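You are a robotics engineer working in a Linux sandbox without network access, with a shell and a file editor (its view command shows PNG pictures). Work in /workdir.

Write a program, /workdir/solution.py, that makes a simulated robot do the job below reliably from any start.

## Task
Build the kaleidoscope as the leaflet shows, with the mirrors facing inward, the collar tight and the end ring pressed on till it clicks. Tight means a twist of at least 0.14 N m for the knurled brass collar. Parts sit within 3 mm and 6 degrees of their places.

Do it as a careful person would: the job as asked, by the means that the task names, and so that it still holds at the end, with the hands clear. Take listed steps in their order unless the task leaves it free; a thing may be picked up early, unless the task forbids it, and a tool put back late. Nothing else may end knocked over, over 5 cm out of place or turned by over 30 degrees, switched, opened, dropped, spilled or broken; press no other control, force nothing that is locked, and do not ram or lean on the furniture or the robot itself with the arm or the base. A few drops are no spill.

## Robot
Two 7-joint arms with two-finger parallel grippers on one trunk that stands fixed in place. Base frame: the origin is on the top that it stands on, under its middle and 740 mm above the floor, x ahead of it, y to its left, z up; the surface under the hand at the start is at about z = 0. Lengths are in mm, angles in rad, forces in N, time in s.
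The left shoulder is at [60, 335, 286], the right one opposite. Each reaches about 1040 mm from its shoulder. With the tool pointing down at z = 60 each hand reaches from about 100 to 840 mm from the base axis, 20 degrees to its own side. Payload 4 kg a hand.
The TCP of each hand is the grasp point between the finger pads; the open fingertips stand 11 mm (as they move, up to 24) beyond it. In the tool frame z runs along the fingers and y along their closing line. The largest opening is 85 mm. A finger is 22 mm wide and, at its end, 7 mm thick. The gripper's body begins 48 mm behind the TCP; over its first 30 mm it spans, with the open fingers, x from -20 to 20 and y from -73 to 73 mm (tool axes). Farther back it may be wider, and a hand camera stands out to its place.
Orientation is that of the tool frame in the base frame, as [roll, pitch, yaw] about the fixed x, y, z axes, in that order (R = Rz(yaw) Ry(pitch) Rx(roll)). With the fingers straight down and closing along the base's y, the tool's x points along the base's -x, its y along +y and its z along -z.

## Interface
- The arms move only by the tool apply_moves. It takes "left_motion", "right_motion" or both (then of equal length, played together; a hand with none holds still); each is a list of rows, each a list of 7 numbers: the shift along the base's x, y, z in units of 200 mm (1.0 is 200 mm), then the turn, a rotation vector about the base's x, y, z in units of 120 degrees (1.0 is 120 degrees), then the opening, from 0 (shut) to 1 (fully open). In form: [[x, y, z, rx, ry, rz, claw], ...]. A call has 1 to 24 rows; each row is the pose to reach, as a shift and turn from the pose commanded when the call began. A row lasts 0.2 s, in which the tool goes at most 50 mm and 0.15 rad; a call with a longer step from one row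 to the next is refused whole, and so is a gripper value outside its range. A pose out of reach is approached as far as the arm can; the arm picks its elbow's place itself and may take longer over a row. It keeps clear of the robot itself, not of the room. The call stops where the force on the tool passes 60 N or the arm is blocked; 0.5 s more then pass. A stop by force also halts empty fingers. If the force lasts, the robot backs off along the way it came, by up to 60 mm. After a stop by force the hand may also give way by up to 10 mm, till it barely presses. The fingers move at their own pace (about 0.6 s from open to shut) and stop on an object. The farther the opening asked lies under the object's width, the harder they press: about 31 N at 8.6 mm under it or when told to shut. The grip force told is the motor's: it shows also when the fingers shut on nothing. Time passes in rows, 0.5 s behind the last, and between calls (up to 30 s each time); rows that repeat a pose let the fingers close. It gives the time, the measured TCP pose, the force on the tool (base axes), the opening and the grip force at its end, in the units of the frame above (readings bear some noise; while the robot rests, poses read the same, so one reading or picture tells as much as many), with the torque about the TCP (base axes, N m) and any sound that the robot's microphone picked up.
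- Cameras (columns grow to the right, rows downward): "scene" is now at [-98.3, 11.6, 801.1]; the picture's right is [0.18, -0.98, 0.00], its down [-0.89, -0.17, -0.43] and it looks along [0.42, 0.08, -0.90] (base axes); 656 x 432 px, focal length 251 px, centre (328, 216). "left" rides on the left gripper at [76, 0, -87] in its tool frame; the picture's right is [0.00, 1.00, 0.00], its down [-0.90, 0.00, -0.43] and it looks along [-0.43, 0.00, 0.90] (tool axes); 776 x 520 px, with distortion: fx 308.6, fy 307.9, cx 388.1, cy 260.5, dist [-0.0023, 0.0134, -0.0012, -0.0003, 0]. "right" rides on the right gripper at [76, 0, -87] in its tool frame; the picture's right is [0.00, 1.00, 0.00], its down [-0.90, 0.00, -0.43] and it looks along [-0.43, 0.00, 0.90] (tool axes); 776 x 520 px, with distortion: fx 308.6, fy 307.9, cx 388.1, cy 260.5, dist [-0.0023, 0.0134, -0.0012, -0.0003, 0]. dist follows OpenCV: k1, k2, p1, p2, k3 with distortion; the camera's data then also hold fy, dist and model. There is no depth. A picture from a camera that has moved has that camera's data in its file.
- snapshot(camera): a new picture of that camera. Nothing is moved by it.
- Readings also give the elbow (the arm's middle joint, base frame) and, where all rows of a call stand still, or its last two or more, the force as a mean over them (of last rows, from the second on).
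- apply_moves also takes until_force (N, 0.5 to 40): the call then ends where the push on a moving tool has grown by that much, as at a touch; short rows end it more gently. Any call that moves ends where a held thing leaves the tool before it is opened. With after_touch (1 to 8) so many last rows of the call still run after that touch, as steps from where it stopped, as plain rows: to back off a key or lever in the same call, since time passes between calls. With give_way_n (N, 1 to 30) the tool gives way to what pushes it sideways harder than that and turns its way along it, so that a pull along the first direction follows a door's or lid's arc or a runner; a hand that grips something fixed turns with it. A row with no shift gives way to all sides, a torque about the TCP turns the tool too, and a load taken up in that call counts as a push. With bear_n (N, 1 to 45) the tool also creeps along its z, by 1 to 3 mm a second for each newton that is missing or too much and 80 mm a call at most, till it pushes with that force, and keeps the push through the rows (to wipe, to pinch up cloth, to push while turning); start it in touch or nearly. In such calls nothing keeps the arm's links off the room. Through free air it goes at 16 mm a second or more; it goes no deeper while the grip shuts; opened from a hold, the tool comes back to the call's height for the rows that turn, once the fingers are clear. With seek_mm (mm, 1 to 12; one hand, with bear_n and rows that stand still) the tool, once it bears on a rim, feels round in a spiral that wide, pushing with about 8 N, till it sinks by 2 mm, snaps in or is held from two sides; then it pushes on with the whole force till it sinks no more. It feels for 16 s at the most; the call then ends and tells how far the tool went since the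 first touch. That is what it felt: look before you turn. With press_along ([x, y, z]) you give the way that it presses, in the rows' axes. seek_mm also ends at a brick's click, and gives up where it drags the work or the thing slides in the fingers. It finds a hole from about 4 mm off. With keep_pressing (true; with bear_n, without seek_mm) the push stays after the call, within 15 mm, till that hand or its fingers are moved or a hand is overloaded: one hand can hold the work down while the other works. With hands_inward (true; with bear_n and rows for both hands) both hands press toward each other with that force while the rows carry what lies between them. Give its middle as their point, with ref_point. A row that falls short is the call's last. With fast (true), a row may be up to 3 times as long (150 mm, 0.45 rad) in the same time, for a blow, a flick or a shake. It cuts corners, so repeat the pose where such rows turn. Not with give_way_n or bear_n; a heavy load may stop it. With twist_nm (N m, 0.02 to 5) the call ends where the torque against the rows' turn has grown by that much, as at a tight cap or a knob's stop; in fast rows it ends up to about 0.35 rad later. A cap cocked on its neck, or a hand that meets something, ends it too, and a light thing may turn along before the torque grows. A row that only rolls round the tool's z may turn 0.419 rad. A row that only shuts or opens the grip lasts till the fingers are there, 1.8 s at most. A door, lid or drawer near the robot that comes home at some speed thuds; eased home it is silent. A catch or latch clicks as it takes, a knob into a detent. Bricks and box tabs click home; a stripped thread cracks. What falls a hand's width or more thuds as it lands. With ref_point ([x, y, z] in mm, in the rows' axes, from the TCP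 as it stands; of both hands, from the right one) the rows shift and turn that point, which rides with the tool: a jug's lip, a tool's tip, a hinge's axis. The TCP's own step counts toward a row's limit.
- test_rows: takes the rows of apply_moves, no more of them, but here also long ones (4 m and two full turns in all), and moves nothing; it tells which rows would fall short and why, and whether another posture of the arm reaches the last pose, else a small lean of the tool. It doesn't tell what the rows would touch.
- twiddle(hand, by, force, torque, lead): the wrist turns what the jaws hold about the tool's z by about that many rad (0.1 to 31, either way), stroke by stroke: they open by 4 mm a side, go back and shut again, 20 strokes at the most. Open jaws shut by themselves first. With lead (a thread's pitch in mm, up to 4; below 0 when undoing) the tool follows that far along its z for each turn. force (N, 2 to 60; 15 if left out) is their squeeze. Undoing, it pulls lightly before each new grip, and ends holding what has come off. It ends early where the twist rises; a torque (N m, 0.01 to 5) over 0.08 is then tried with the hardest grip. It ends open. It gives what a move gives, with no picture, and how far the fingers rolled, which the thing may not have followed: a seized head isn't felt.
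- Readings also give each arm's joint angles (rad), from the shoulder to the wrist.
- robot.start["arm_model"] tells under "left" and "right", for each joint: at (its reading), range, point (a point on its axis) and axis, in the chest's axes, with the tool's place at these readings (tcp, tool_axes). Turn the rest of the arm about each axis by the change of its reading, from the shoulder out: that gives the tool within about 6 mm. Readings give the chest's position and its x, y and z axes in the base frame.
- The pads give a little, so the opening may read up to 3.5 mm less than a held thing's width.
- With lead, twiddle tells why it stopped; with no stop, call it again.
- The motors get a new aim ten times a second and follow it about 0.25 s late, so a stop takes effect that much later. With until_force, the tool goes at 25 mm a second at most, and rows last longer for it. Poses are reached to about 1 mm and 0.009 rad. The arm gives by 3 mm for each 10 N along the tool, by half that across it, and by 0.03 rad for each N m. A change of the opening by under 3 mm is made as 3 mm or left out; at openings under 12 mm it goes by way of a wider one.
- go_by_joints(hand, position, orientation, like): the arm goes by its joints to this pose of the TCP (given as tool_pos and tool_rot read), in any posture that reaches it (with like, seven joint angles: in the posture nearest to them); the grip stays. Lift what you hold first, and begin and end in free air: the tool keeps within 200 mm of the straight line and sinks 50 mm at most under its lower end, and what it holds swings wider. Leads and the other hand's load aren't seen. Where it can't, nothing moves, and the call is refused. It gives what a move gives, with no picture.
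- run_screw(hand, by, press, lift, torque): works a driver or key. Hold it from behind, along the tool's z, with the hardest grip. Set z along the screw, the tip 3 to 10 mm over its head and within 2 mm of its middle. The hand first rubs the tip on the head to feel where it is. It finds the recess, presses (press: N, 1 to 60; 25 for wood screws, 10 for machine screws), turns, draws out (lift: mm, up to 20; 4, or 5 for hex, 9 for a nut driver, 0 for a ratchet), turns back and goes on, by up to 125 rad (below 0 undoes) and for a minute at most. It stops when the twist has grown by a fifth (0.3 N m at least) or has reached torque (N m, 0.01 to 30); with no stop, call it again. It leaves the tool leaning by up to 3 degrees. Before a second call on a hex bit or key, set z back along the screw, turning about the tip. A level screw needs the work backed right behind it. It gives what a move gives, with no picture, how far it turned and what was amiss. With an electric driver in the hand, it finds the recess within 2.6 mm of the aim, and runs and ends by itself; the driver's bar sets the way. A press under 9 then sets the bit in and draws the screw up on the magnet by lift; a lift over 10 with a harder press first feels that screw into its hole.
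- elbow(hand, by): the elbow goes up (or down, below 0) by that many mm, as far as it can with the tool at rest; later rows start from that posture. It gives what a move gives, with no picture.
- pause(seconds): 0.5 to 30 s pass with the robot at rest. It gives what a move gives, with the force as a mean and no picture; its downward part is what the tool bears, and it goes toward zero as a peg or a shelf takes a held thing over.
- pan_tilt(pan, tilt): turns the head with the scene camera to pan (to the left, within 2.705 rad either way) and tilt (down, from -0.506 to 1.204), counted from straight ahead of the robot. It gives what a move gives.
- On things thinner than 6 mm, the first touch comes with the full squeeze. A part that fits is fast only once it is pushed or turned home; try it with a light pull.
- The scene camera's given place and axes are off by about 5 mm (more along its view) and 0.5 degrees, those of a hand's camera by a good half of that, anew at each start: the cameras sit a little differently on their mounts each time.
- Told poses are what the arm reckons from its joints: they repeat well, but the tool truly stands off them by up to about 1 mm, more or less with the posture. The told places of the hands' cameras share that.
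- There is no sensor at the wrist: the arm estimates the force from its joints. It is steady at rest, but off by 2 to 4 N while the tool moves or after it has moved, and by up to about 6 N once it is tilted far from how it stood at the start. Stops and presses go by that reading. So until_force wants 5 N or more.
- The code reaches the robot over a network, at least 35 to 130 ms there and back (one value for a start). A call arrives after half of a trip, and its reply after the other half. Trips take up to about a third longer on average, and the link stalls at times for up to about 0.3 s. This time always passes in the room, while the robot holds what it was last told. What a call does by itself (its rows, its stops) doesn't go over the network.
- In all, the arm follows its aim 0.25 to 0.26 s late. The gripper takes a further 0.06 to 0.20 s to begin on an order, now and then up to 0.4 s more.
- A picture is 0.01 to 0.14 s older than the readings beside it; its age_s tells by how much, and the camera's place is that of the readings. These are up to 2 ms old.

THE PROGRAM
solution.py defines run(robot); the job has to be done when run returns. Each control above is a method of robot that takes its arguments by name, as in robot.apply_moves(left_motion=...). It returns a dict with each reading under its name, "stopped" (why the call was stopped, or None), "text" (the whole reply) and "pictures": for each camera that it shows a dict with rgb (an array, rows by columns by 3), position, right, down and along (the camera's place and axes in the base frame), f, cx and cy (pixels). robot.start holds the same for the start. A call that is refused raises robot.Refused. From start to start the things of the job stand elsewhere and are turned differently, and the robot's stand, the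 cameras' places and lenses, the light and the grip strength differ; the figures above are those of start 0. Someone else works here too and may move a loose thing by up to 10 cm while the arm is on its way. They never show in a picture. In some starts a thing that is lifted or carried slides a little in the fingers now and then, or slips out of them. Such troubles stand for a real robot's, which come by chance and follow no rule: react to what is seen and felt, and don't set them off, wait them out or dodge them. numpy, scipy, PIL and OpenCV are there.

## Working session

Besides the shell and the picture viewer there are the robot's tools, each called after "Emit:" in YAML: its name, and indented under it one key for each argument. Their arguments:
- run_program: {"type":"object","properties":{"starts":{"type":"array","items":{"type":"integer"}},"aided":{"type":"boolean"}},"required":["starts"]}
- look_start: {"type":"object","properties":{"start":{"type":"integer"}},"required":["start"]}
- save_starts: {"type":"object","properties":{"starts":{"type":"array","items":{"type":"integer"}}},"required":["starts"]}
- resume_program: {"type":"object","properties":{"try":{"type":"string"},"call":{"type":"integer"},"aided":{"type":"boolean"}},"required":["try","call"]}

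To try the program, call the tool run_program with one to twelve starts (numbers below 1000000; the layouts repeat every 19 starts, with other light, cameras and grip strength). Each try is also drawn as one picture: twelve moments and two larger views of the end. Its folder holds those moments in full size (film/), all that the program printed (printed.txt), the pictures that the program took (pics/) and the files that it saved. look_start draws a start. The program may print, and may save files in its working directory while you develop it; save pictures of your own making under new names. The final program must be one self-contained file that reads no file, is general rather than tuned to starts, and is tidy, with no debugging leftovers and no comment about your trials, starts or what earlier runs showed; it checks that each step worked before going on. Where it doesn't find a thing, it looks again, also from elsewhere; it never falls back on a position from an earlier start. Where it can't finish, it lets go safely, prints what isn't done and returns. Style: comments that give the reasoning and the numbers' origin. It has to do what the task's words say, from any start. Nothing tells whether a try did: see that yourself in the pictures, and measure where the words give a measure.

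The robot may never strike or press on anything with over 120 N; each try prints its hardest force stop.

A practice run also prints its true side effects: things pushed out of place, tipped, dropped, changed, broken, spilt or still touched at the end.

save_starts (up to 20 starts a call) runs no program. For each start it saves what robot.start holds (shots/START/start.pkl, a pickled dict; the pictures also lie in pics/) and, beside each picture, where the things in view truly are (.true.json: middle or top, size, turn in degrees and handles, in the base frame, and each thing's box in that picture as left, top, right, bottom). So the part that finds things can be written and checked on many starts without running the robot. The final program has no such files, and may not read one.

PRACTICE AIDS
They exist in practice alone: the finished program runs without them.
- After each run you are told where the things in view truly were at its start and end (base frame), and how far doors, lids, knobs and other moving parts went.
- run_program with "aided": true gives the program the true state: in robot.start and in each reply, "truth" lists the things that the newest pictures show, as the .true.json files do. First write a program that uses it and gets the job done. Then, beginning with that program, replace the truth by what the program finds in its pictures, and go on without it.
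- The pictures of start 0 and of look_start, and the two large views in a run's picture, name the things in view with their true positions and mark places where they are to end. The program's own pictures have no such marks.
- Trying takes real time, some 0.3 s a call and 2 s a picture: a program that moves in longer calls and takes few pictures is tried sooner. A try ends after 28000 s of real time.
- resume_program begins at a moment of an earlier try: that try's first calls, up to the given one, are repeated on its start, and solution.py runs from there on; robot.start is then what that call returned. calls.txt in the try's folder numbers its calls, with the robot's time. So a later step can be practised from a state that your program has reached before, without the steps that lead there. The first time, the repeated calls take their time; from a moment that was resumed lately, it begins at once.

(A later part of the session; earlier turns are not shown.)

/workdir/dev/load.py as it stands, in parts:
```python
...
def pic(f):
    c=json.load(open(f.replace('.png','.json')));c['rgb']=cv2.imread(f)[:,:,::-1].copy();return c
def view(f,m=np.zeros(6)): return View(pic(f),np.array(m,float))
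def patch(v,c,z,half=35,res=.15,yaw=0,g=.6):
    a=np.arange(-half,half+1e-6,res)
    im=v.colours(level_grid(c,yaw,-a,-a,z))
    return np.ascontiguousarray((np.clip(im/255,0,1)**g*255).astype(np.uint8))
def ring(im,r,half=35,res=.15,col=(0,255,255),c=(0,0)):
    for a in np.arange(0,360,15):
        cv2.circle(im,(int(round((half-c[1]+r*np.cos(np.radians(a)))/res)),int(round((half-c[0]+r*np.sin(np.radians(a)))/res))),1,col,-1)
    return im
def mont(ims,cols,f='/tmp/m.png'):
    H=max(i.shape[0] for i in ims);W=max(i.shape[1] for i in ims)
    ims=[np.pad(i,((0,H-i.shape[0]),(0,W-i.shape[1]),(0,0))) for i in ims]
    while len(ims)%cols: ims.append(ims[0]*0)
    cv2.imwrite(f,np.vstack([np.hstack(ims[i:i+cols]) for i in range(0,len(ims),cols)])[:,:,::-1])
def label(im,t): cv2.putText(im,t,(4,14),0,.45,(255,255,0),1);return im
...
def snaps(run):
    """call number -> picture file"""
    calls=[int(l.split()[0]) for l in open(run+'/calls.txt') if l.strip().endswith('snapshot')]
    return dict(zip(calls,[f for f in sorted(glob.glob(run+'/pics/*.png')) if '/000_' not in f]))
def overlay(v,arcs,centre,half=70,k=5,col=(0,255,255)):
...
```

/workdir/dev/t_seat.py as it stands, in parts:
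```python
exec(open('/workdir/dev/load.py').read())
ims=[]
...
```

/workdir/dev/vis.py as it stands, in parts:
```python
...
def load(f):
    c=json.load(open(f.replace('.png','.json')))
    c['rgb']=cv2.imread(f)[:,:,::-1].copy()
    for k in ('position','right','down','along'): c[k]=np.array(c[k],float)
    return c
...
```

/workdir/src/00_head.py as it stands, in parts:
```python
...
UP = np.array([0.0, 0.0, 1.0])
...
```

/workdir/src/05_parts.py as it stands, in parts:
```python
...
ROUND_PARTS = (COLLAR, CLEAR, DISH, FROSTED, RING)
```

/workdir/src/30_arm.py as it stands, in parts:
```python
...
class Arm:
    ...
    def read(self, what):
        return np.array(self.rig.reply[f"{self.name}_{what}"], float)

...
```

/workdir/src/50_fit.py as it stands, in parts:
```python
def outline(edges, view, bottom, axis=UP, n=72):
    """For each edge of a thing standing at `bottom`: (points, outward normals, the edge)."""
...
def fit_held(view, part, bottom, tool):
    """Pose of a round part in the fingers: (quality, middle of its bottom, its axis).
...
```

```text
#166 R t397 n6 [ 187.3 -457.7  230. ] az-165.4 tl25.1 roll35 q7 27 sw2 [-36.   4. -16. 125.  16.  73.] F [-1.1, -0.6, 0.2] w 67.2
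    plan_part chip dish cost 26 right tilt 25 pick 195 put 210 
#167 R t399 n4 [ 187.8 -457.9   94.8] az-165.1 tl25.2 roll35 q7 10 sw7 [-30.  24. -12. 137.  27.  45.] F [-1.9, -0.7, 1.2] w 67.2
#168 snap right
    spot chip dish [ 186.1  -457.82   20.  ] q0.60 g-0.04 board [  -4.1  -156.74   20.  ] 
#169 R t402 n9 uf6 [ 188.  -457.5   58. ] az-165.1 tl25.1 roll35 q7 3 sw7 [-29.  32. -11. 138.  33.  37.] F [-1.4, -0.7, 2.2] w 67.2 TOUCH
!!! MISS the fingers met something beside it
#170 R t404 n6 [ 187.1 -457.7  230. ] az-165.1 tl24.9 roll35 q7 27 sw2 [-36.   4. -16. 125.  16.  73.] F [-1.7, -0.8, 0.1] w 66.9
Stopped at chip dish: the fingers met something beside it. Not done: chip dish, frosted pane, end ring.
#171 R t404 n1 [ 187.5 -457.4  229.9] az-165.2 tl25.2 roll35 q7 27 sw2 [-36.   4. -16. 125.  16.  73.] F [-1.5, -0.9, -0.1] w 67.2
#172 R t406 n3 [ 187.3 -457.1  290.5] az-165.2 tl25.0 roll35 q7 32 sw0 [-36.  -1. -15. 117.  14.  85.] F [-0.6, -0.1, -0.5] w 67.2

start 17: the program ran to its end; ended at 482 s after 235 calls; force stops 0; side effects: none; picture: runs/029_start17/film.png
truly, at the start (base frame, mm): mirror strip middle [165.0, -65.0, 81.0], turned -90.0 degrees; mirror strip middle [165.0, -130.0, 81.0], turned -90.0 degrees; mirror strip middle [165.0, -195.0, 81.0], turned -90.0 degrees; clear round pane middle [170.0, -415.0, 40.0], turned 0.0 degrees; glass chip dish middle [170.0, -510.0, 28.0], turned 0.0 degrees; frosted round pane middle [260.0, -415.0, 40.0], turned 0.0 degrees; knurled brass collar middle [270.0, -130.0, 35.0], turned 0.0 degrees; red end ring middle [260.0, -510.0, 32.0], turned 0.0 degrees; kaleidoscope leaflet middle [460.0, -415.0, 133.0], turned -92.0 degrees; kaleidoscope barrel middle [190.0, -300.0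, 81.0], turned -90.0 degrees
truly, at the end (base frame, mm): mirror strip middle [179.0, -300.0, 93.0], turned 90.0 degrees; mirror strip middle [196.0, -310.0, 93.0], turned -151.0 degrees; mirror strip middle [196.0, -291.0, 93.0], turned -30.0 degrees; clear round pane middle [191.0, -301.0, 159.0], turned 44.0 degrees; glass chip dish middle [191.0, -300.0, 169.0], turned -2.0 degrees; frosted round pane middle [191.0, -300.0, 177.0], turned 123.0 degrees; knurled brass collar middle [190.0, -300.0, 150.0], turned 179.0 degrees; red end ring middle [190.0, -300.0, 172.0], turned 77.0 degrees; kaleidoscope barrel middle [190.0, -300.0, 81.0], turned -90.0 degrees; kaleidoscope work board middle [225.0, -300.0, 24.0], turned -90.0 degrees; kaleidoscope leaflet middle [460.0, -415.0, 133.0], turned -92.0 degrees; checked cloth middle [293.0, 225.0, 21.0], its own corners [[407.0, 249.0, 1.0], [330.0, 149.0, 1.0], [250.0, 213.0, 31.0], [277.0, 357.0, 1.0]], 27% lying open
-510.4   47. ] az-119.8 tl0.1 roll102 q7 139 sw-10 [-24.  28.  23. 139. -35.  19.] F [0.9, -0.6, 0.4] w 72.8
    settle #215 err [-0.65 -0.21  0.16] 
#216 R t453 n1 [ 261.6 -509.5   46.5] az-119.8 tl0.1 roll102 q7 139 sw-10 [-25.  28.  23. 139. -35.  18.] F [1.4, -1.5, 0.9] w 56.8
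#217 R t454 n3 [ 261.2 -510.3   91.3] az-119.8 tl0.1 roll102 q7 129 sw-11 [-15.  21.  34. 137. -24.  28.] F [0.3, -2.0, 0.6] w 56.8
#218 R t457 n14 [ 222.5 -330.5  230.1] az-44.8 tl-0.1 roll135 q7 125 sw11 [ 26. -17.  19. 135.   6.  62.] F [0.2, -1.3, 1.0] w 56.8
#219 snap right
    TRUE red end ring [  0.71  -0.   -14.1 ] tilt 0
    fit_held q0.87 d [0.76 0.23 1.1 ] tilt 0.2 
#220 R t459 n2 [ 191.3 -299.7  218.2] az-45.0 tl0.2 roll122 q7 115 sw7 [ 27. -20.   9. 139.   4.  60.] F [1.9, -1.8, 2.5] w 56.8
    settle #222 err [-0.2   0.21  0.  ] 
#223 R t466 n24 uf8 [ 190.5 -299.7  189.4] az-45.1 tl0.2 roll121 q7 115 sw6 [ 27. -17.  10. 144.   4.  52.] F [-0.7, -1.7, 0.7] w 56.8 TOUCH
    land_part bottom 162.9 (landing 161.3) 
#224 R t467 n1 [ 190.5 -299.7  189.4] az-45.1 tl0.2 roll121 q7 115 sw6 [ 27. -17.  10. 144.   4.  52.] F [-0.6, -1.5, 1.4] w 66.9
#225 R t468 n1 [ 190.4 -300.   217.8] az-45.0 tl0.3 roll121 q7 114 sw7 [ 28. -20.  10. 139.   4.  60.] F [0.8, -0.9, 1.5] w 66.9
#226 R t469 n1 [ 191.5 -299.7  216.6] az-44.7 tl-0.0 roll122 q7 115 sw7 [ 28. -19.  10. 139.   4.  60.] F [0.5, -0.6, 0.7] w 44.8
    settle #227 err [-0.15  0.19 -0.25] 
#228 R t472 n11 uf5 [ 192.  -299.6  206.7] az-44.7 tl-0.0 roll122 q7 115 sw7 [ 28. -18.  10. 141.   4.  58.] F [0.0, -2.3, 3.8] w 44.8 TOUCH
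#229 R t476 n10 [ 192.7 -299.7  206.1] az-44.7 tl-0.1 roll123 q7 115 sw7 [ 28. -18.  10. 141.   4.  57.] F [-6.5, -1.9, 29.6] w 38.4 heard: snap
#230 R t477 n3 [ 191.7 -299.9  211.6] az-44.7 tl-0.1 roll123 q7 115 sw7 [ 28. -19.  10. 140.   4.  59.] F [-1.1, -1.4, -0.3] w 45.6
#231 R t478 n1 [ 191.  -300.2  236.6] az-44.7 tl-0.1 roll122 q7 115 sw8 [ 28. -21.  10. 136.   4.  65.] F [0.1, -1.0, 1.1] w 45.6
#232 R t480 n3 [ 210.4 -331.2  246. ] az-60.3 tl0.1 roll120 q7 109 sw11 [ 22. -20.  15. 133.   6.  67.] F [-1.0, -1.8, 0.8] w 45.6
#233 snap right
    fit_round [ 191.43 -300.19  160.  ] q1.00 g0.08 d [ 0.15 -0.16] 
The kaleidoscope is built.
#234 R t481 n1 [ 210.  -331.1  246.1] az-60.1 tl0.2 roll120 q7 109 sw11 [ 22. -20.  14. 133.   6.  67.] F [-0.7, -1.8, 0.8] w 45.6
#235 R t482 n2 [ 210.  -330.4  290.5] az-60.1 tl0.2 roll120 q7 108 sw12 [ 22. -23.  13. 126.   5.  76.] F [-1.5, -2.6, 0.3] w 45.6

start 20: the program ran to its end; ended at 359 s after 177 calls; force stops 0; side effects: none; picture: runs/029_start20/film.png
truly, at the start (base frame, mm): mirror strip middle [424.0, 403.0, 81.0], turned -135.0 degrees; mirror strip middle [378.0, 357.0, 81.0], turned -135.0 degrees; mirror strip middle [332.0, 311.0, 81.0], turned -135.0 degrees; clear round pane middle [180.0, 152.0, 40.0], turned -45.0 degrees; glass chip dish middle [113.0, 85.0, 28.0], turned -45.0 degrees; frosted round pane middle [244.0, 88.0, 40.0], turned -45.0 degrees; knurled brass collar middle [453.0, 283.0, 35.0], turned -45.0 degrees; red end ring middle [177.0, 21.0, 32.0], turned -45.0 degrees; kaleidoscope barrel middle [276.0, 219.0, 81.0], turned -135.0 degrees; kaleidoscope leaflet middle [514.0, 37.0, 133.0], turned -144.0 degrees; kaleidoscope work board middle [301.0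, 194.0, 24.0], turned -135.0 degrees
truly, at the end (base frame, mm): clear round pane middle [276.0, 220.0, 159.0], turned 45.0 degrees; glass chip dish middle [275.0, 219.0, 169.0], turned 15.0 degrees; frosted round pane middle [276.0, 218.0, 177.0], turned -17.0 degrees; knurled brass collar middle [276.0, 219.0, 150.0], turned -72.0 degrees; red end ring middle [276.0, 219.0, 172.0], turned 1.0 degrees; kaleidoscope barrel middle [276.0, 219.0, 81.0], turned -134.0 degrees; kaleidoscope work board middle [301.0, 194.0, 24.0], turned -135.0 degrees; kaleidoscope leaflet middle [514.0, 37.0, 133.0], turned -144.0 degrees
4.6] az-120.3 tl-0.0 roll87 q7 -86 sw-1  F [1.7, -0.3, 0.7] w 54.4
#151 L t324 n2 [250.6 192.9 241.2] az-135.1 tl-0.2 roll81 q7 -79 sw1  F [1.0, 0.4, -0.6] w 54.4
#152 snap left
    fit_round [276.91 217.33 175.  ] q0.90 g0.32 d [ 0.51 -0.62] 
=== step 9 after call 152
    plan_part end ring cost 0 left tilt 0 pick 555 put 600 
#153 L t326 n6 [176.9  19.8  91.1] az-165.0 tl0.3 roll84 q7 -103 sw-11  F [2.0, -0.2, -0.7] w 73.3
#154 snap left
    spot end ring [176.73  20.63  20.  ] q0.94 g-0.13 board [  69.83 -210.18   20.  ] 
#155 L t328 n9 uf6 [176.6  20.9  47.1] az-164.9 tl0.3 roll84 q7 -106 sw-10  F [0.2, 0.4, -0.1] w 73.3
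    settle #156 err [-0.3  -0.3  -0.24] 
#157 L t331 n1 [177.2  20.9  46.7] az-165.0 tl0.2 roll84 q7 -106 sw-10  F [1.2, 0.1, 0.3] w 56.8
#158 L t332 n3 [177.1  20.9  91.7] az-165.0 tl0.1 roll84 q7 -102 sw-11  F [0.7, -0.1, -0.7] w 56.8
#159 L t335 n10 [253.8 180.5 230.4] az-120.2 tl-0.1 roll98 q7 -96 sw-0  F [0.6, 0.0, -0.4] w 56.8
#160 snap left
    TRUE red end ring [  0.33   0.42 -14.4 ] tilt 0
    fit_held q0.90 d [0.04 0.85 0.8 ] tilt 0.1 
#161 L t336 n2 [276.2 219.4 218. ] az-120.0 tl0.2 roll87 q7 -86 sw-1  F [1.0, 0.7, 0.1] w 56.8
    settle #164 err [-0.24 -0.12 -0.7 ] 
#165 L t344 n24 uf8 [276.4 218.7 190. ] az-120.0 tl0.1 roll87 q7 -87 sw-1  F [0.7, 0.7, 1.1] w 56.8 TOUCH
    land_part bottom 163.3 (landing 161.3) 
#166 L t345 n1 [276.4 218.6 190. ] az-120.0 tl0.1 roll87 q7 -87 sw-1  F [0.9, 0.6, 0.3] w 67.2
#167 L t346 n1 [276.1 219.1 218. ] az-120.0 tl0.0 roll87 q7 -86 sw-1  F [2.0, 0.3, 0.4] w 67.2
#168 L t347 n1 [275.4 218.2 216.6] az-120.0 tl0.1 roll87 q7 -87 sw-1  F [1.7, 0.5, 0.4] w 45.1
    settle #169 err [-0.19  0.45  0.15] 
#170 L t351 n11 uf5 [276.9 218.5 206.1] az-120.0 tl0.1 roll87 q7 -87 sw-1  F [0.5, -0.3, 2.0] w 45.1 TOUCH
#171 L t354 n10 [278.3 218.  204.9] az-119.9 tl-0.0 roll87 q7 -87 sw-1  F [-1.2, 1.5, 22.1] w 44.0 heard: snap
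#172 L t355 n3 [277.  218.9 211.2] az-119.9 tl0.5 roll87 q7 -86 sw-1  F [1.5, -0.7, -0.3] w 45.1
#173 L t356 n1 [276.8 218.8 236.6] az-119.9 tl0.5 roll87 q7 -85 sw-0  F [2.2, 0.4, -0.3] w 45.1
#174 L t357 n2 [250.8 193.1 245.7] az-135.2 tl-0.5 roll81 q7 -80 sw0  F [1.3, 0.3, 0.6] w 45.1
#175 snap left
    fit_round [276.15 218.58 160.  ] q0.98 g0.07 d [ 0.13 -0.02] 
The kaleidoscope is built.
#176 L t358 n1 [250.5 193.  245.6] az-135.0 tl-0.3 roll81 q7 -79 sw0  F [1.3, 0.3, 0.6] w 45.1
#177 L t359 n2 [250.1 192.5 290.7] az-135.0 tl-0.4 roll81 q7 -79 sw2  F [0.7, 0.1, -1.0] w 45.1

start 40: the program ran to its end; ended at 478 s after 225 calls; force stops 0; side effects: none; picture: runs/029_start40/film.png
truly, at the start (base frame, mm): mirror strip middle [165.0, -65.0, 81.0], turned -90.0 degrees; mirror strip middle [165.0, -130.0, 81.0], turned -90.0 degrees; mirror strip middle [165.0, -195.0, 81.0], turned -90.0 degrees; clear round pane middle [170.0, -415.0, 40.0], turned 0.0 degrees; glass chip dish middle [170.0, -510.0, 28.0], turned 0.0 degrees; frosted round pane middle [260.0, -415.0, 40.0], turned 0.0 degrees; knurled brass collar middle [270.0, -130.0, 35.0], turned 0.0 degrees; red end ring middle [260.0, -510.0, 32.0], turned 0.0 degrees; kaleidoscope leaflet middle [483.0, -409.0, 133.0], turned -94.0 degrees; kaleidoscope barrel middle [190.0, -300.0, 81.0], turned -90.0 degrees; kaleidoscope work board middle [225.0, -300.0, 24.0], turned -90.0 degrees; checked cloth middle [293.0, 225.0, 21.0], its own corners [[407.0, 249.0, 1.0], [330.0, 149.0, 1.0], [250.0, 213.0, 31.0], [277.0, 357.0, 1.0]], 27% lying open
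truly, at the end (base frame, mm): mirror strip middle [179.0, -301.0, 93.0], turned 90.0 degrees; mirror strip middle [196.0, -310.0, 93.0], turned -149.0 degrees; mirror strip middle [196.0, -291.0, 93.0], turned -29.0 degrees; clear round pane middle [191.0, -300.0, 159.0], turned 43.0 degrees; glass chip dish middle [191.0, -301.0, 169.0], turned 0.0 degrees; frosted round pane middle [190.0, -300.0, 177.0], turned 122.0 degrees; knurled brass collar middle [190.0, -300.0, 150.0], turned 180.0 degrees; red end ring middle [190.0, -300.0, 172.0], turned 75.0 degrees; kaleidoscope barrel middle [190.0, -300.0, 81.0], turned -89.0 degrees; kaleidoscope work board middle [225.0, -300.0, 24.0], turned -90.0 degrees; kaleidoscope leaflet middle [483.0, -409.0, 133.0], turned -94.0 degrees; checked cloth middle [293.0, 225.0, 21.0], its own corners [[407.0, 249.0, 1.0], [330.0, 149.0, 1.0], [250.0, 213.0, 31.0], [277.0, 357.0, 1.0]], 27% lying open
 settle #205 err [ 0.48 -0.36  0.16] 
#206 R t449 n1 [ 260.6 -511.4   46.9] az-119.9 tl0.3 roll102 q7 130 sw-7 [-29.  27.  17. 139. -27.  16.] F [-0.3, -0.8, 0.0] w 56.9
#207 R t450 n3 [ 260.9 -511.2   91.7] az-119.9 tl0.3 roll102 q7 122 sw-8 [-21.  19.  26. 137. -18.  27.] F [-1.0, -0.8, -1.1] w 56.9
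#208 R t454 n14 [ 223.  -332.7  230.1] az-44.8 tl-0.2 roll137 q7 131 sw6 [ 12. -16.  10. 135.   3.  61.] F [0.0, -1.5, -1.0] w 56.9
#209 snap right
    TRUE red end ring [ -1.2   -0.21 -15.1 ] tilt 1
    fit_held q0.83 d [-0.   -0.17  0.62] tilt 0.5 
#210 R t455 n2 [ 191.4 -300.7  219.1] az-45.0 tl0.3 roll122 q7 121 sw2 [ 14. -19.   1. 139.   1.  61.] F [-0.8, -1.5, -1.1] w 56.9
    settle #211 err [-0.23  0.01 -0.4 ] 
#212 R t462 n24 uf8 [ 191.4 -301.   187.9] az-45.0 tl0.3 roll122 q7 121 sw2 [ 14. -16.   1. 144.   1.  52.] F [0.1, -0.7, 2.0] w 56.9 TOUCH
    land_part bottom 161.0 (landing 161.3) 
#213 R t462 n1 [ 191.4 -301.   187.9] az-45.0 tl0.3 roll122 q7 121 sw2 [ 14. -16.   1. 144.   1.  52.] F [0.5, -1.1, 1.0] w 66.7
#214 R t463 n1 [ 190.9 -301.2  216.6] az-45.0 tl0.4 roll122 q7 121 sw2 [ 15. -19.   1. 139.   1.  60.] F [-1.1, -1.3, -1.1] w 66.7
#215 R t465 n1 [ 191.  -301.3  216.2] az-45.0 tl-0.2 roll123 q7 122 sw2 [ 15. -19.   2. 139.   1.  60.] F [-1.4, -1.6, -0.7] w 44.9
    settle #217 err [-0.39  0.35 -0.35] 
#218 R t470 n11 uf5 [ 190.8 -300.7  206.5] az-45.0 tl-0.2 roll123 q7 122 sw2 [ 15. -18.   2. 141.   1.  57.] F [-0.3, -0.4, 0.7] w 44.9 TOUCH
#219 R t472 n10 [ 191.5 -300.5  205.2] az-44.8 tl-0.2 roll123 q7 122 sw2 [ 15. -18.   2. 141.   1.  57.] F [-4.6, -0.7, 26.3] w 43.7 heard: snap
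#220 R t473 n3 [ 190.6 -300.6  211. ] az-44.7 tl-0.3 roll123 q7 122 sw2 [ 15. -19.   2. 140.   1.  59.] F [-1.1, -1.7, -1.0] w 45.2 stopped in row 3 (right hand): the held thing left the tool; the commanded pose is now the measured one
#221 R t474 n1 [ 190.6 -300.8  236. ] az-44.7 tl-0.2 roll123 q7 122 sw2 [ 15. -21.   2. 136.   1.  65.] F [-1.3, -1.4, -1.2] w 45.2
#222 R t476 n3 [ 209.8 -331.8  246.8] az-60.0 tl-0.1 roll121 q7 116 sw6 [ 10. -20.   7. 133.   3.  66.] F [-0.3, 0.0, -0.6] w 45.2
#223 snap right
    fit_round [ 191.11 -300.69  160.  ] q0.98 g0.07 d [0.11 0.17] 
The kaleidoscope is built.
#224 R t477 n1 [ 209.5 -331.5  246.7] az-59.9 tl0.0 roll121 q7 116 sw6 [ 10. -20.   7. 133.   3.  66.] F [-0.4, -0.1, -0.6] w 45.2
#225 R t478 n2 [ 208.8 -332.2  290.2] az-59.9 tl0.1 roll121 q7 116 sw6 [ 10. -22.   7. 126.   3.  76.] F [-0.8, -1.8, 0.6] w 45.2
```

```bash
cd /workdir; grep -E "MISS|slid|left the tool" runs/029_*/printed.txt | grep -v "n3 \[" | cut -c1-200; echo; sed -n '/=== step 2/,/#108 snap/p' runs/029_start2/printed.txt | grep -vE "settle|plan_mirror" | cut -c1-175
```

```text
runs/029_start14/printed.txt:!!! MISS the fingers met something beside it
runs/029_start14/printed.txt:!!! MISS the fingers met something beside it
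runs/029_start14/printed.txt:!!! MISS the fingers met something beside it
runs/029_start14/printed.txt:!!! MISS the fingers met something beside it

=== step 2 after call 15
#16 L t33 n17 [ 194.6 -178.   205.3] az-269.7 tl0.1 roll-15 q7 13 sw-3  F [0.5, -0.8, 1.0] w 24.9
#17 snap left
    find_strip [-0.08 -0.36  0.  ] 
    shows_blue True 
#18 L t34 n2 [ 165.3 -195.1  176. ] az-269.9 tl0.1 roll-11 q7 11 sw-2  F [0.1, 0.8, 0.1] w 24.9
#19 L t36 n7 uf6 [ 165.6 -194.   151.5] az-269.9 tl0.1 roll-11 q7 11 sw-2  F [0.1, -0.5, 0.8] w 24.9
#20 L t37 n1 [ 165.6 -194.   151.3] az-269.9 tl0.1 roll-11 q7 11 sw-2  F [0.0, -0.5, 0.8] w 2.9
#21 L t40 n9 [ 166.3 -193.5  301.6] az-269.9 tl0.1 roll-11 q7 11 sw-3  F [1.0, 1.9, -1.3] w 2.9
#22 L t42 n8 [ 194.4 -289.8  292.9] az-209.9 tl-0.2 roll48 q7 -45 sw5  F [-0.4, 1.1, 0.2] w 2.9
#23 snap left
    TRUE mirror strip [ -1.99   0.24 -72.9 ] tilt 0
    strip_in_hand top [0.6 0.  9.3] -> (array([  1.55,  -0.48, 135.6 ]), np.float64(0.4452863210239334)) 
    fit_round [ 190.43 -299.43  142.  ] q0.97 g0.00 d [0.05 0.02] 
#26 L t47 n7 uf5 [ 194.6 -289.5  280.4] az-209.9 tl-0.2 roll48 q7 -45 sw5  F [-0.6, 0.1, 0.4] w 2.9
#28 L t51 n12 uf5 [ 194.5 -288.1  272.8] az-209.9 tl-0.1 roll48 q7 -45 sw5  F [-0.4, 1.7, 0.4] w 2.9
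#29 L t56 n19 uf7 [ 194.4 -288.3  178.1] az-209.9 tl-0.1 roll48 q7 -43 sw7  F [0.9, -1.0, 1.1] w 2.9
#30 L t57 n1 [ 194.5 -288.   178.5] az-209.9 tl-0.1 roll48 q7 -43 sw7  F [1.0, 0.1, 1.3] w 14.1
#31 L t57 n1 [ 195.1 -287.7  208.7] az-209.9 tl-0.2 roll48 q7 -43 sw6  F [-0.3, 0.7, -0.6] w 14.1
#32 snap left
    find_strip [-0.23 -0.28  0.  ] 
=== step 3 after call 32
#33 L t62 n16 [ 194.5 -146.1  205.4] az-89.8 tl0.2 roll164 q7 -145 sw22  F [-0.5, 2.2, 2.1] w 24.9
#34 snap left
    find_strip [-0.44  0.13  0.  ] 
    shows_blue True 
#35 L t63 n2 [ 165.5 -128.5  176.1] az-90.0 tl0.0 roll167 q7 -146 sw21  F [0.0, -0.1, 0.0] w 24.9
#36 L t65 n7 uf6 [ 164.8 -129.3  151.3] az-90.0 tl-0.1 roll167 q7 -145 sw21  F [0.8, -0.4, 0.6] w 24.9
#37 L t66 n1 [ 164.9 -129.3  151.4] az-90.0 tl-0.1 roll167 q7 -145 sw21  F [0.8, -0.4, 0.7] w 2.9
#38 L t69 n9 [ 164.8 -129.3  301.8] az-90.0 tl-0.1 roll167 q7 -152 sw20  F [0.7, 0.1, 0.3] w 2.9
#39 L t71 n8 [ 197.2 -309.3  291.9] az-149.6 tl0.0 roll108 q7 -104 sw17  F [-1.2, 1.5, -1.3] w 2.9
#40 snap left
    TRUE mirror strip [  0.88  -0.87 -69.9 ] tilt 0
    strip_in_hand top [0.22 0.   9.4 ] -> (array([  0.66,  -0.61, 131.14]), np.float64(0.20713388233858934)) 
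    fit_round [ 190.62 -299.2   142.  ] q0.94 g0.07 d [0.23 0.26] 
#42 L t75 n9 uf5 [ 195.6 -309.8  276.9] az-150.1 tl0.0 roll108 q7 -102 sw19  F [-0.8, -0.1, -0.4] w 2.9
#49 L t86 n12 uf5 [ 195.9 -309.3  268. ] az-150.1 tl0.0 roll108 q7 -102 sw19  F [1.0, 0.6, 0.1] w 2.9
#50 L t90 n18 uf7 [ 195.3 -309.7  178.6] az-150.1 tl-0.1 roll108 q7 -98 sw20  F [-0.2, 0.2, 0.5] w 2.9
#51 L t91 n1 [ 195.2 -309.7  178.8] az-150.1 tl0.0 roll108 q7 -98 sw20  F [-0.5, 0.2, 1.0] w 14.1
#52 L t92 n1 [ 196.  -309.5  208.3] az-150.0 tl-0.1 roll108 q7 -99 sw20  F [-0.8, -0.1, 2.0] w 14.1
#53 snap left
    find_strip [-0.16  0.05  0.  ] 
=== step 4 after call 53
#54 L t96 n16 [194.  -48.7 205.8] az90.0 tl0.1 roll-19 q7 19 sw-1  F [-0.5, 0.3, 2.0] w 24.9
#55 snap left
    find_strip [-0.27 -1.54  0.  ] 
    shows_blue True 
#56 L t98 n3 [167.  -67.8 175.4] az-269.7 tl20.2 roll-12 q7 12 sw-0  F [-0.7, 0.8, -0.2] w 24.9
#57 L t100 n7 uf6 [167.1 -68.3 151.6] az-269.6 tl20.2 roll-12 q7 11 sw-0  F [-0.4, -0.7, 2.3] w 24.9
#58 L t101 n1 [166.8 -68.4 151.5] az-269.7 tl20.2 roll-12 q7 11 sw-0  F [-1.7, -0.7, 2.3] w 3.2
#59 L t103 n9 [165.9 -67.8 301.4] az-269.7 tl20.1 roll-12 q7 12 sw-1  F [-0.2, 0.4, 2.4] w 2.9
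#60 L t108 n22 [ 178.6 -277.   294.2] az-105.0 tl20.2 roll149 q7 -129 sw21  F [-0.6, 0.1, -0.3] w 2.9
#61 L t110 n2 [ 179.  -295.7  293.5] az-90.2 tl20.0 roll167 q7 -147 sw25  F [-0.3, -0.1, -0.3] w 2.9
#62 snap left
    TRUE mirror strip [  3.3    0.01 -69.5 ] tilt 0
    strip_in_hand top [-0.13  0.   10.17] -> (array([ 42.2 ,   0.35, 124.23]), np.float64(20.359087126489474)) 
    fit_round [ 190.29 -299.27  142.  ] q0.76 g0.01 d [-0.1   0.18] 
#63 L t112 n9 uf5 [ 178.8 -296.7  275.4] az-90.2 tl20.0 roll167 q7 -146 sw25  F [0.8, 0.1, 0.0] w 2.9
#64 L t115 n12 uf5 [ 179.2 -297.   273.2] az-90.2 tl20.0 roll167 q7 -146 sw25  F [-0.3, -0.2, 1.2] w 2.9 TOUCH
#65 L t116 n1 [ 178.7 -296.7  291.2] az-90.2 tl20.0 roll167 q7 -147 sw25  F [0.0, 1.1, 0.0] w 2.9
#66 L t117 n1 [ 178.8 -297.1  293.4] az-89.7 tl19.7 roll168 q7 -148 sw26  F [-0.2, 1.5, 0.3] w 2.9
#67 snap left
    TRUE mirror strip [  2.91   1.19 -70.4 ] tilt 0
    strip_in_hand top [-0.13  0.   10.17] -> (array([ 42.42,   0.74, 124.77]), np.float64(20.3684895901939)) 
    fit_round [ 190.4  -299.33  142.  ] q0.75 g0.06 d [0.02 0.13] 
#71 L t123 n9 uf5 [ 177.9 -296.8  275.7] az-89.7 tl19.8 roll168 q7 -147 sw25  F [-0.8, 1.0, -0.5] w 2.9
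#74 L t129 n12 uf5 [ 177.9 -297.4  272.3] az-89.7 tl19.7 roll168 q7 -147 sw25  F [0.2, 0.5, 0.3] w 2.9 TOUCH
#75 L t130 n1 [ 177.7 -297.   290.8] az-89.7 tl19.7 roll168 q7 -148 sw25  F [-0.5, 0.0, -1.0] w 2.9
#76 L t131 n1 [ 178.2 -296.6  294.6] az-89.7 tl20.0 roll168 q7 -148 sw25  F [-0.5, 0.0, -0.9] w 2.9
#77 snap left
    TRUE mirror strip [  3.4    0.78 -69.6 ] tilt 0
    strip_in_hand top [-0.13  0.   10.17] -> (array([ 42.23,   0.86, 124.52]), np.float64(20.328274473884473)) 
    fit_round [ 190.37 -299.3   142.  ] q0.76 g0.07 d [-0.02  0.15] 
#79 L t135 n9 uf5 [ 177.6 -296.4  276.3] az-89.8 tl20.1 roll167 q7 -147 sw24  F [0.8, 0.3, 0.9] w 2.9
#85 L t144 n12 uf5 [ 177.1 -296.1  268.5] az-89.8 tl20.1 roll168 q7 -146 sw24  F [0.5, 0.7, -0.6] w 2.9
#86 L t148 n18 uf7 [ 177.6 -295.8  180.6] az-89.8 tl20.2 roll167 q7 -141 sw23  F [0.1, -0.3, -1.0] w 2.9
#87 L t149 n1 [ 177.6 -296.   181.1] az-89.8 tl20.2 roll167 q7 -141 sw23  F [-0.1, -0.1, -0.7] w 14.1
#88 L t150 n1 [ 177.4 -295.4  211.1] az-89.8 tl20.1 roll167 q7 -143 sw23  F [0.5, -1.3, 0.8] w 14.1
#89 snap left
    find_strip [ 1.04 -0.16  0.  ] 
=== step 5 after call 89
    plan_part collar cost 11 left tilt 0 pick 255 put 75 
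#90 L t153 n6 [ 270.1 -129.5   91. ] az-105.0 tl0.2 roll140 q7 -116 sw22  F [-0.7, 0.3, 0.3] w 72.4
#91 snap left
    spot collar [ 270.11 -129.66   20.  ] q0.90 g-0.15 board [ 80.04 169.65  20.  ] 
#92 L t156 n10 uf6 [ 270.  -130.3   45.2] az-104.8 tl0.1 roll141 q7 -114 sw22  F [0.7, -0.1, -0.2] w 72.4
#95 L t160 n1 [ 270.6 -129.7   45.8] az-104.9 tl0.1 roll140 q7 -114 sw22  F [-1.5, 0.6, 1.6] w 55.7
#96 L t161 n3 [ 270.4 -130.1   91.2] az-104.9 tl-0.0 roll141 q7 -116 sw22  F [-1.2, 0.5, -1.2] w 55.7
#97 L t166 n22 [ 207.5 -245.4  195. ] az90.0 tl0.2 roll-14 q7 12 sw-7  F [0.2, 0.0, -1.8] w 55.3
#98 L t167 n2 [ 202.6 -255.9  204.9] az75.6 tl-0.1 roll-28 q7 24 sw-9  F [-0.6, 0.5, -0.7] w 55.3
#99 snap left
    TRUE knurled brass collar [  0.97  -0.16 -11.9 ] tilt 0
    fit_round [ 190.73 -299.29  142.  ] q0.90 g-0.08 d [0.34 0.16] 
    fit_held q0.85 d [ 2.4  -0.44 -3.82] tilt 2.5 
#100 L t168 n2 [ 190.1 -298.9  191.7] az74.6 tl0.1 roll-27 q7 24 sw-10  F [0.2, 0.3, -1.3] w 54.7
#104 L t176 n24 uf8 [ 189.8 -300.3  172.6] az75.1 tl-0.2 roll-27 q7 23 sw-10  F [-1.7, -0.8, 1.2] w 54.7 TOUCH
#105 L t194 n2 [ 190.5 -301.4  172.4] az74.2 tl-0.1 roll-28 q7 24 sw-11  F [-3.2, 3.3, 8.1] w 54.7 the left tool went since the first touch: [0.7, -1.6, -0.2]
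#106 L t194 n1 [ 191.8 -301.7  190.6] az75.3 tl0.1 roll-26 q7 23 sw-11  F [-0.6, 0.9, -5.2] w 54.7
#107 L t196 n2 [ 202.4 -256.3  206.6] az75.3 tl-0.2 roll-28 q7 24 sw-9  F [-0.7, 0.9, -2.0] w 54.7
#108 snap left
```

```bash
cd /workdir && grep -hE "spot |NONE" runs/029_*/printed.txt | awk '{print}' | cut -c1-120 | awk '{k=$2; print}' | sort | cut -c5- | sed 's/\[[^]]*\] q/q/' | awk '{printf "%s; ", $0} NR%3==0{print ""}' | sed 's/  */ /g'; echo; sed -n '/=== step 7/,/#158/p' runs/029_start14/printed.txt | cut -c1-175
```

```text
spot chip dish NONE ; spot chip dish q0.71 g0.12 board [ -20.85 -210.28 20. ] ; spot chip dish q0.74 g-0.02 board [ -21.46 -210.08 20. ] ; 
spot chip dish q0.73 g0.02 board [ -20.59 -210.51 20. ] ; spot chip dish q0.57 g-0.02 board [ -4.22 -156.8 20. ] ; spot chip dish q0.60 g-0.04 board [ -4.1 -156.74 20. ] ; 
spot chip dish q0.62 g-0.05 board [ -4.07 -156.75 20. ] ; spot chip dish q0.65 g-0.10 board [ -3.8 -156.7 20. ] ; spot chip dish q0.56 g0.14 board [ -3.54 -156.74 20. ] ; 
spot chip dish q0.75 g0.21 board [ -21.13 -209.54 20. ] ; spot chip dish q0.77 g0.12 board [ -19.56 -210.29 20. ] ; spot chip dish q0.77 g0.05 board [ -20. -209.73 20. ] ; 
spot chip dish q0.71 g0.13 board [ -20.06 -209.87 20. ] ; spot chip dish q0.72 g0.01 board [ -20.6 -210.14 20. ] ; spot chip dish q0.76 g-0.00 board [ -19.65 -209.48 20. ] ; 
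spot chip dish q0.76 g0.11 board [ -19.82 -209.88 20. ] ; spot clear pane q0.97 g-0.26 board [ -19.92 -115.33 38. ] ; spot clear pane q0.80 g0.01 board [ -20.54 -115.01 38. ] ; 
spot clear pane q0.90 g-0.15 board [ -20.72 -114.93 38. ] ; spot clear pane q0.73 g0.01 board [ -20.61 -114.89 38. ] ; spot clear pane q0.99 g0.18 board [ -21.32 -114.51 38. ] ; 
spot clear pane q0.77 g-0.10 board [ -19.89 -114.78 38. ] ; spot clear pane q0.75 g-0.01 board [ -19.09 -115.41 38. ] ; spot clear pane q0.77 g0.00 board [ -19.82 -115.04 38. ] ; 
spot clear pane q0.96 g0.10 board [ -19.85 -115.03 38. ] ; spot clear pane q0.99 g0.06 board [ -20.06 -114.79 38. ] ; spot clear pane q1.00 g-0.05 board [ -20.31 -114.96 38. ] ; 
spot collar q0.94 g-0.06 board [ 80.09 169.75 20. ] ; spot collar q0.96 g0.05 board [ 79.47 170.16 20. ] ; spot collar q0.90 g-0.15 board [ 80.04 169.65 20. ] ; 
spot collar q0.95 g-0.34 board [ 80.7 169.58 20. ] ; spot collar q0.89 g-0.05 board [ 80.63 170.61 20. ] ; spot collar q0.91 g0.06 board [ 80.4 168.57 20. ] ; 
spot collar q0.95 g0.04 board [ 79.49 169.84 20. ] ; spot collar q0.98 g-0.02 board [ 79.78 169.95 20. ] ; spot collar q1.00 g0.00 board [ 79.59 170.4 20. ] ; 
spot collar q0.98 g-0.13 board [ 80.31 169.39 20. ] ; spot collar q0.96 g-0.05 board [ 79.62 170.05 20. ] ; spot collar q0.97 g0.03 board [ 80.23 170.2 20. ] ; 
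spot end ring q0.93 g-0.09 board [ 68.3 -210.93 20. ] ; spot end ring q0.89 g0.08 board [ 69.55 -210.48 20. ] ; spot end ring q0.89 g0.06 board [ 69.35 -210.26 20. ] ; 
spot end ring q0.89 g0.15 board [ 68.67 -210.26 20. ] ; spot end ring q0.93 g0.05 board [ 70.24 -210.75 20. ] ; spot end ring q0.96 g0.00 board [ 69.87 -210.14 20. ] ; 
spot end ring q0.94 g-0.13 board [ 69.83 -210.18 20. ] ; spot end ring q0.96 g-0.05 board [ 69.97 -209.51 20. ] ; spot end ring q0.98 g-0.06 board [ 69.53 -210.48 20. ] ; 
spot end ring q0.92 g0.01 board [ 70.06 -210.06 20. ] ; spot frosted pane q1.00 g0.18 board [ 69.5 -115.22 38. ] ; spot frosted pane q1.00 g0.03 board [ 69.15 -115.43 38. ] ; 
spot frosted pane q1.00 g0.13 board [ 69.74 -115.27 38. ] ; spot frosted pane q1.00 g0.18 board [ 69.05 -115.66 38. ] ; spot frosted pane q1.00 g0.12 board [ 69.72 -115.27 38. ] ; 
spot frosted pane q1.00 g0.10 board [ 69.64 -115.04 38. ] ; spot frosted pane q1.00 g0.12 board [ 69.9 -115.32 38. ] ; spot frosted pane q1.00 g-0.04 board [ 69.92 -114.65 38. ] ; 
spot frosted pane q1.00 g-0.09 board [ 69.5 -115.28 38. ] ; spot frosted pane q1.00 g0.09 board [ 70.02 -114.83 38. ] ; 
=== step 7 after call 148
    plan_part chip dish cost 34 right tilt 25 pick 45 put 180 [0.7s]
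#149 R t369 n22 [ 174.5 -519.2  115.8] az38.9 tl21.6 roll-57 q7 -34 sw1 [-85.  18.  -0. 137. -27.  41.] F [1.7, -0.6, 0.4] w 67.2
#150 R t370 n1 [ 169.3 -512.5   95.4] az44.9 tl25.2 roll-48 q7 -23 sw2 [-89.  24.  -2. 137. -29.  40.] F [1.4, -0.3, -0.9] w 67.2
#151 snap right
    spot chip dish NONE 
#152 R t375 n22 [ 157.  -519.3  198.2] az-157.1 tl0.8 roll85 q7 86 sw-0 [-72.  -4.  -9. 133.   0.  51.] F [-0.5, -1.1, -0.3] w 84.8
#153 R t376 n1 [ 155.5 -518.8  202.5] az-149.9 tl-0.0 roll93 q7 95 sw-0 [-72.  -5.  -8. 133.  -1.  52.] F [-0.3, -0.9, -0.2] w 84.8
#154 snap right
    spot chip dish [ 186.67 -457.83   20.  ] q0.56 g0.14 board [  -3.54 -156.74   20.  ] 
    plan_part chip dish cost 32 right tilt 25 pick 195 put 210 [0.5s]
#155 R t379 n4 [ 187.8 -457.8   95. ] az-165.4 tl25.2 roll35 q7 9 sw7 [-31.  25. -13. 137.  27.  45.] F [-1.1, -0.5, 0.9] w 66.9
#156 snap right
    spot chip dish [ 185.98 -457.89   20.  ] q0.57 g-0.02 board [  -4.22 -156.8    20.  ] 
#157 R t382 n9 uf6 [ 187.3 -457.9   57.9] az-165.2 tl25.0 roll35 q7 3 sw7 [-28.  31. -10. 139.  32.  37.] F [-1.6, -1.3, 2.3] w 67.2 TOUCH
!!! MISS the fingers met something beside it
#158 R t384 n6 [ 186.9 -457.7  229.5] az-165.1 tl24.8 roll35 q7 27 sw2 [-36.   4. -16. 125.  16.  73.] F [-1.6, -1.1, -0.1] w 67.2
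```

```bash
cd /workdir && python3 - <<'E'
exec(open('dev/load.py').read())
s=snaps('runs/029_start14'); V=pickle.load(open('runs/029_start14/vision.pkl','rb'))
m=[v for v in V if v['kind']=='look' and v['call']==154][0]['mount']
v=view(s[154],m)
a=patch(v,(170,-415),38,half=35,res=.15); ring(a,10);ring(a,15)
b=patch(v,(170,-415),20,half=35,res=.15); ring(b,10);ring(b,15)
mont([pic(s[154])['rgb'],pic(s[156])['rgb'],a,b],2)
E
```

```text
(no output)
```

View /tmp/m.png

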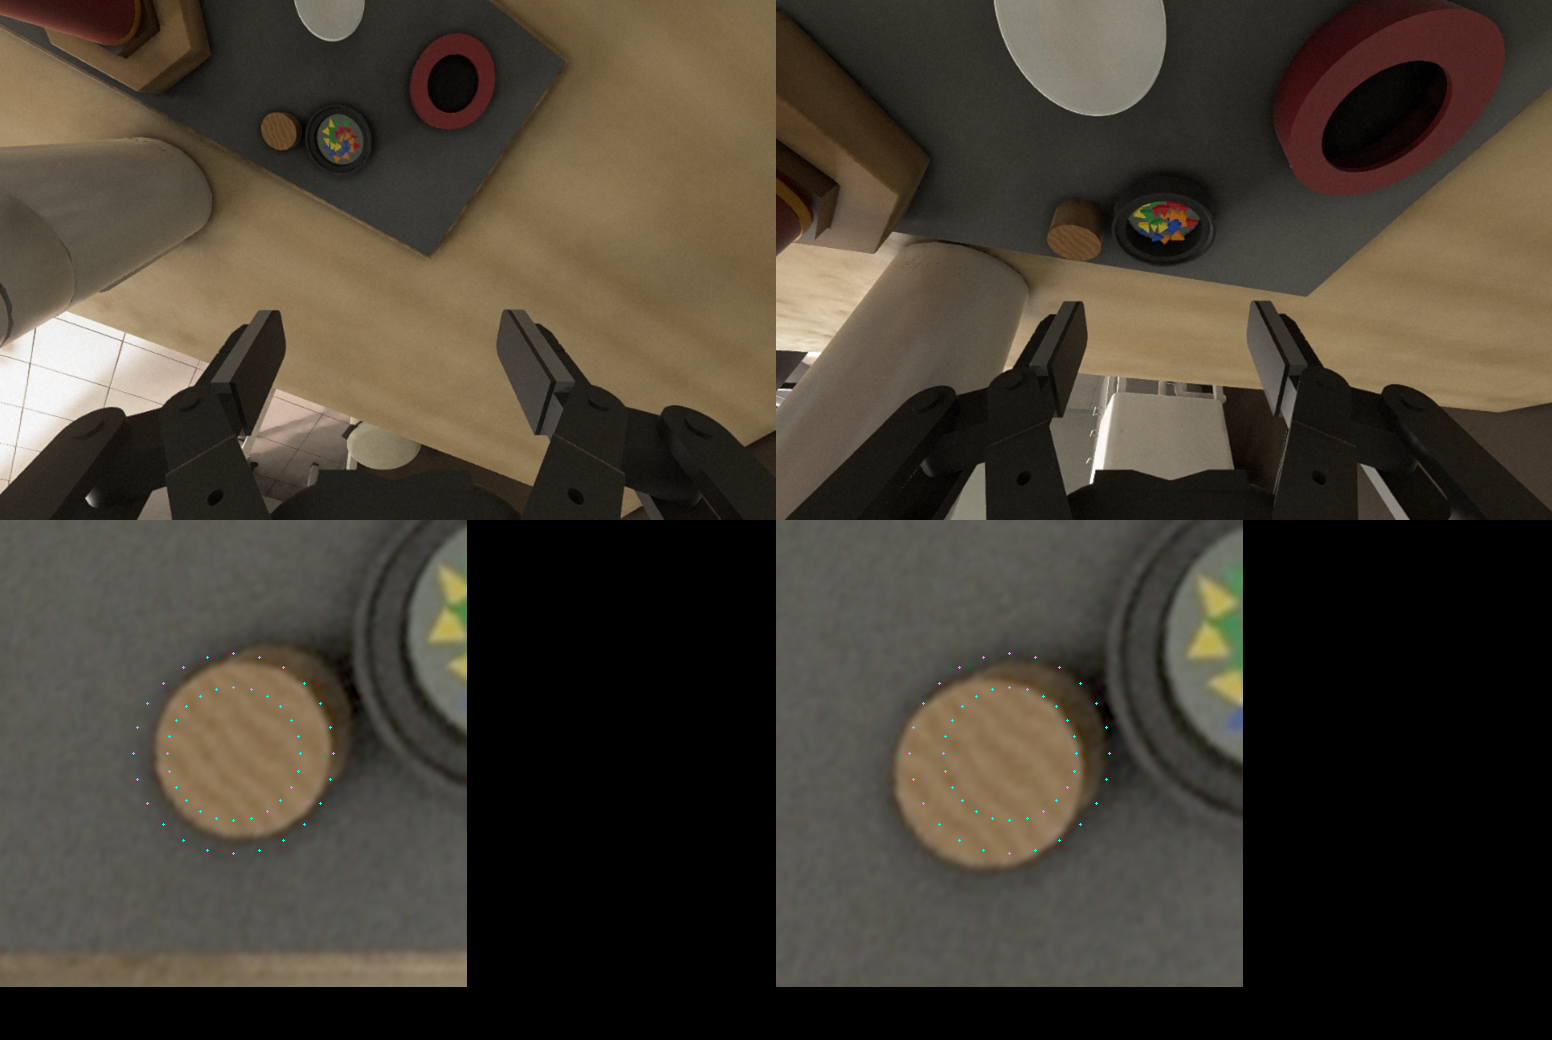

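```bash
cd /workdir && cat > dev/t_held.py <<'E'
exec(open('/workdir/dev/load.py').read())
P={p.name:p for p in ROUND_PARTS}
def cases(pattern='runs/02[79]_*'):
    for run in sorted(glob.glob(pattern)):
        V=pickle.load(open(run+'/vision.pkl','rb')); s=snaps(run)
        looks={v['call']:v for v in V if v['kind']=='look'}
        for v in V:
            if v['kind']=='fit_held':
                l=looks[v['call']]
                yield run,v['call'],view(s[v['call']],l['mount']),P[v['args'][0]],v['args'][1],v['args'][2]
if __name__=='__main__':
    ims={}
    for run,c,v,p,b,t in cases():
        q,bb,ax=fit_held(v,p,b,t)
        L=ims.setdefault(p.name,[])
        if len(L)<3 and run[-2:] in('t2','14','t8') or (len(L)<3 and run[-2:]=='t9'):
            L.append(label(overlay(v,[(outline(p.edges,v,bb,ax),(0,255,255))],b+p.pinch*UP,half=100,k=2),run[-8:]+' %d'%c))
    mont([i for L in ims.values() for i in (L+[L[0]*0]*3)[:3]],4)
E
python3 dev/t_held.py
```

```text
(no output)
```

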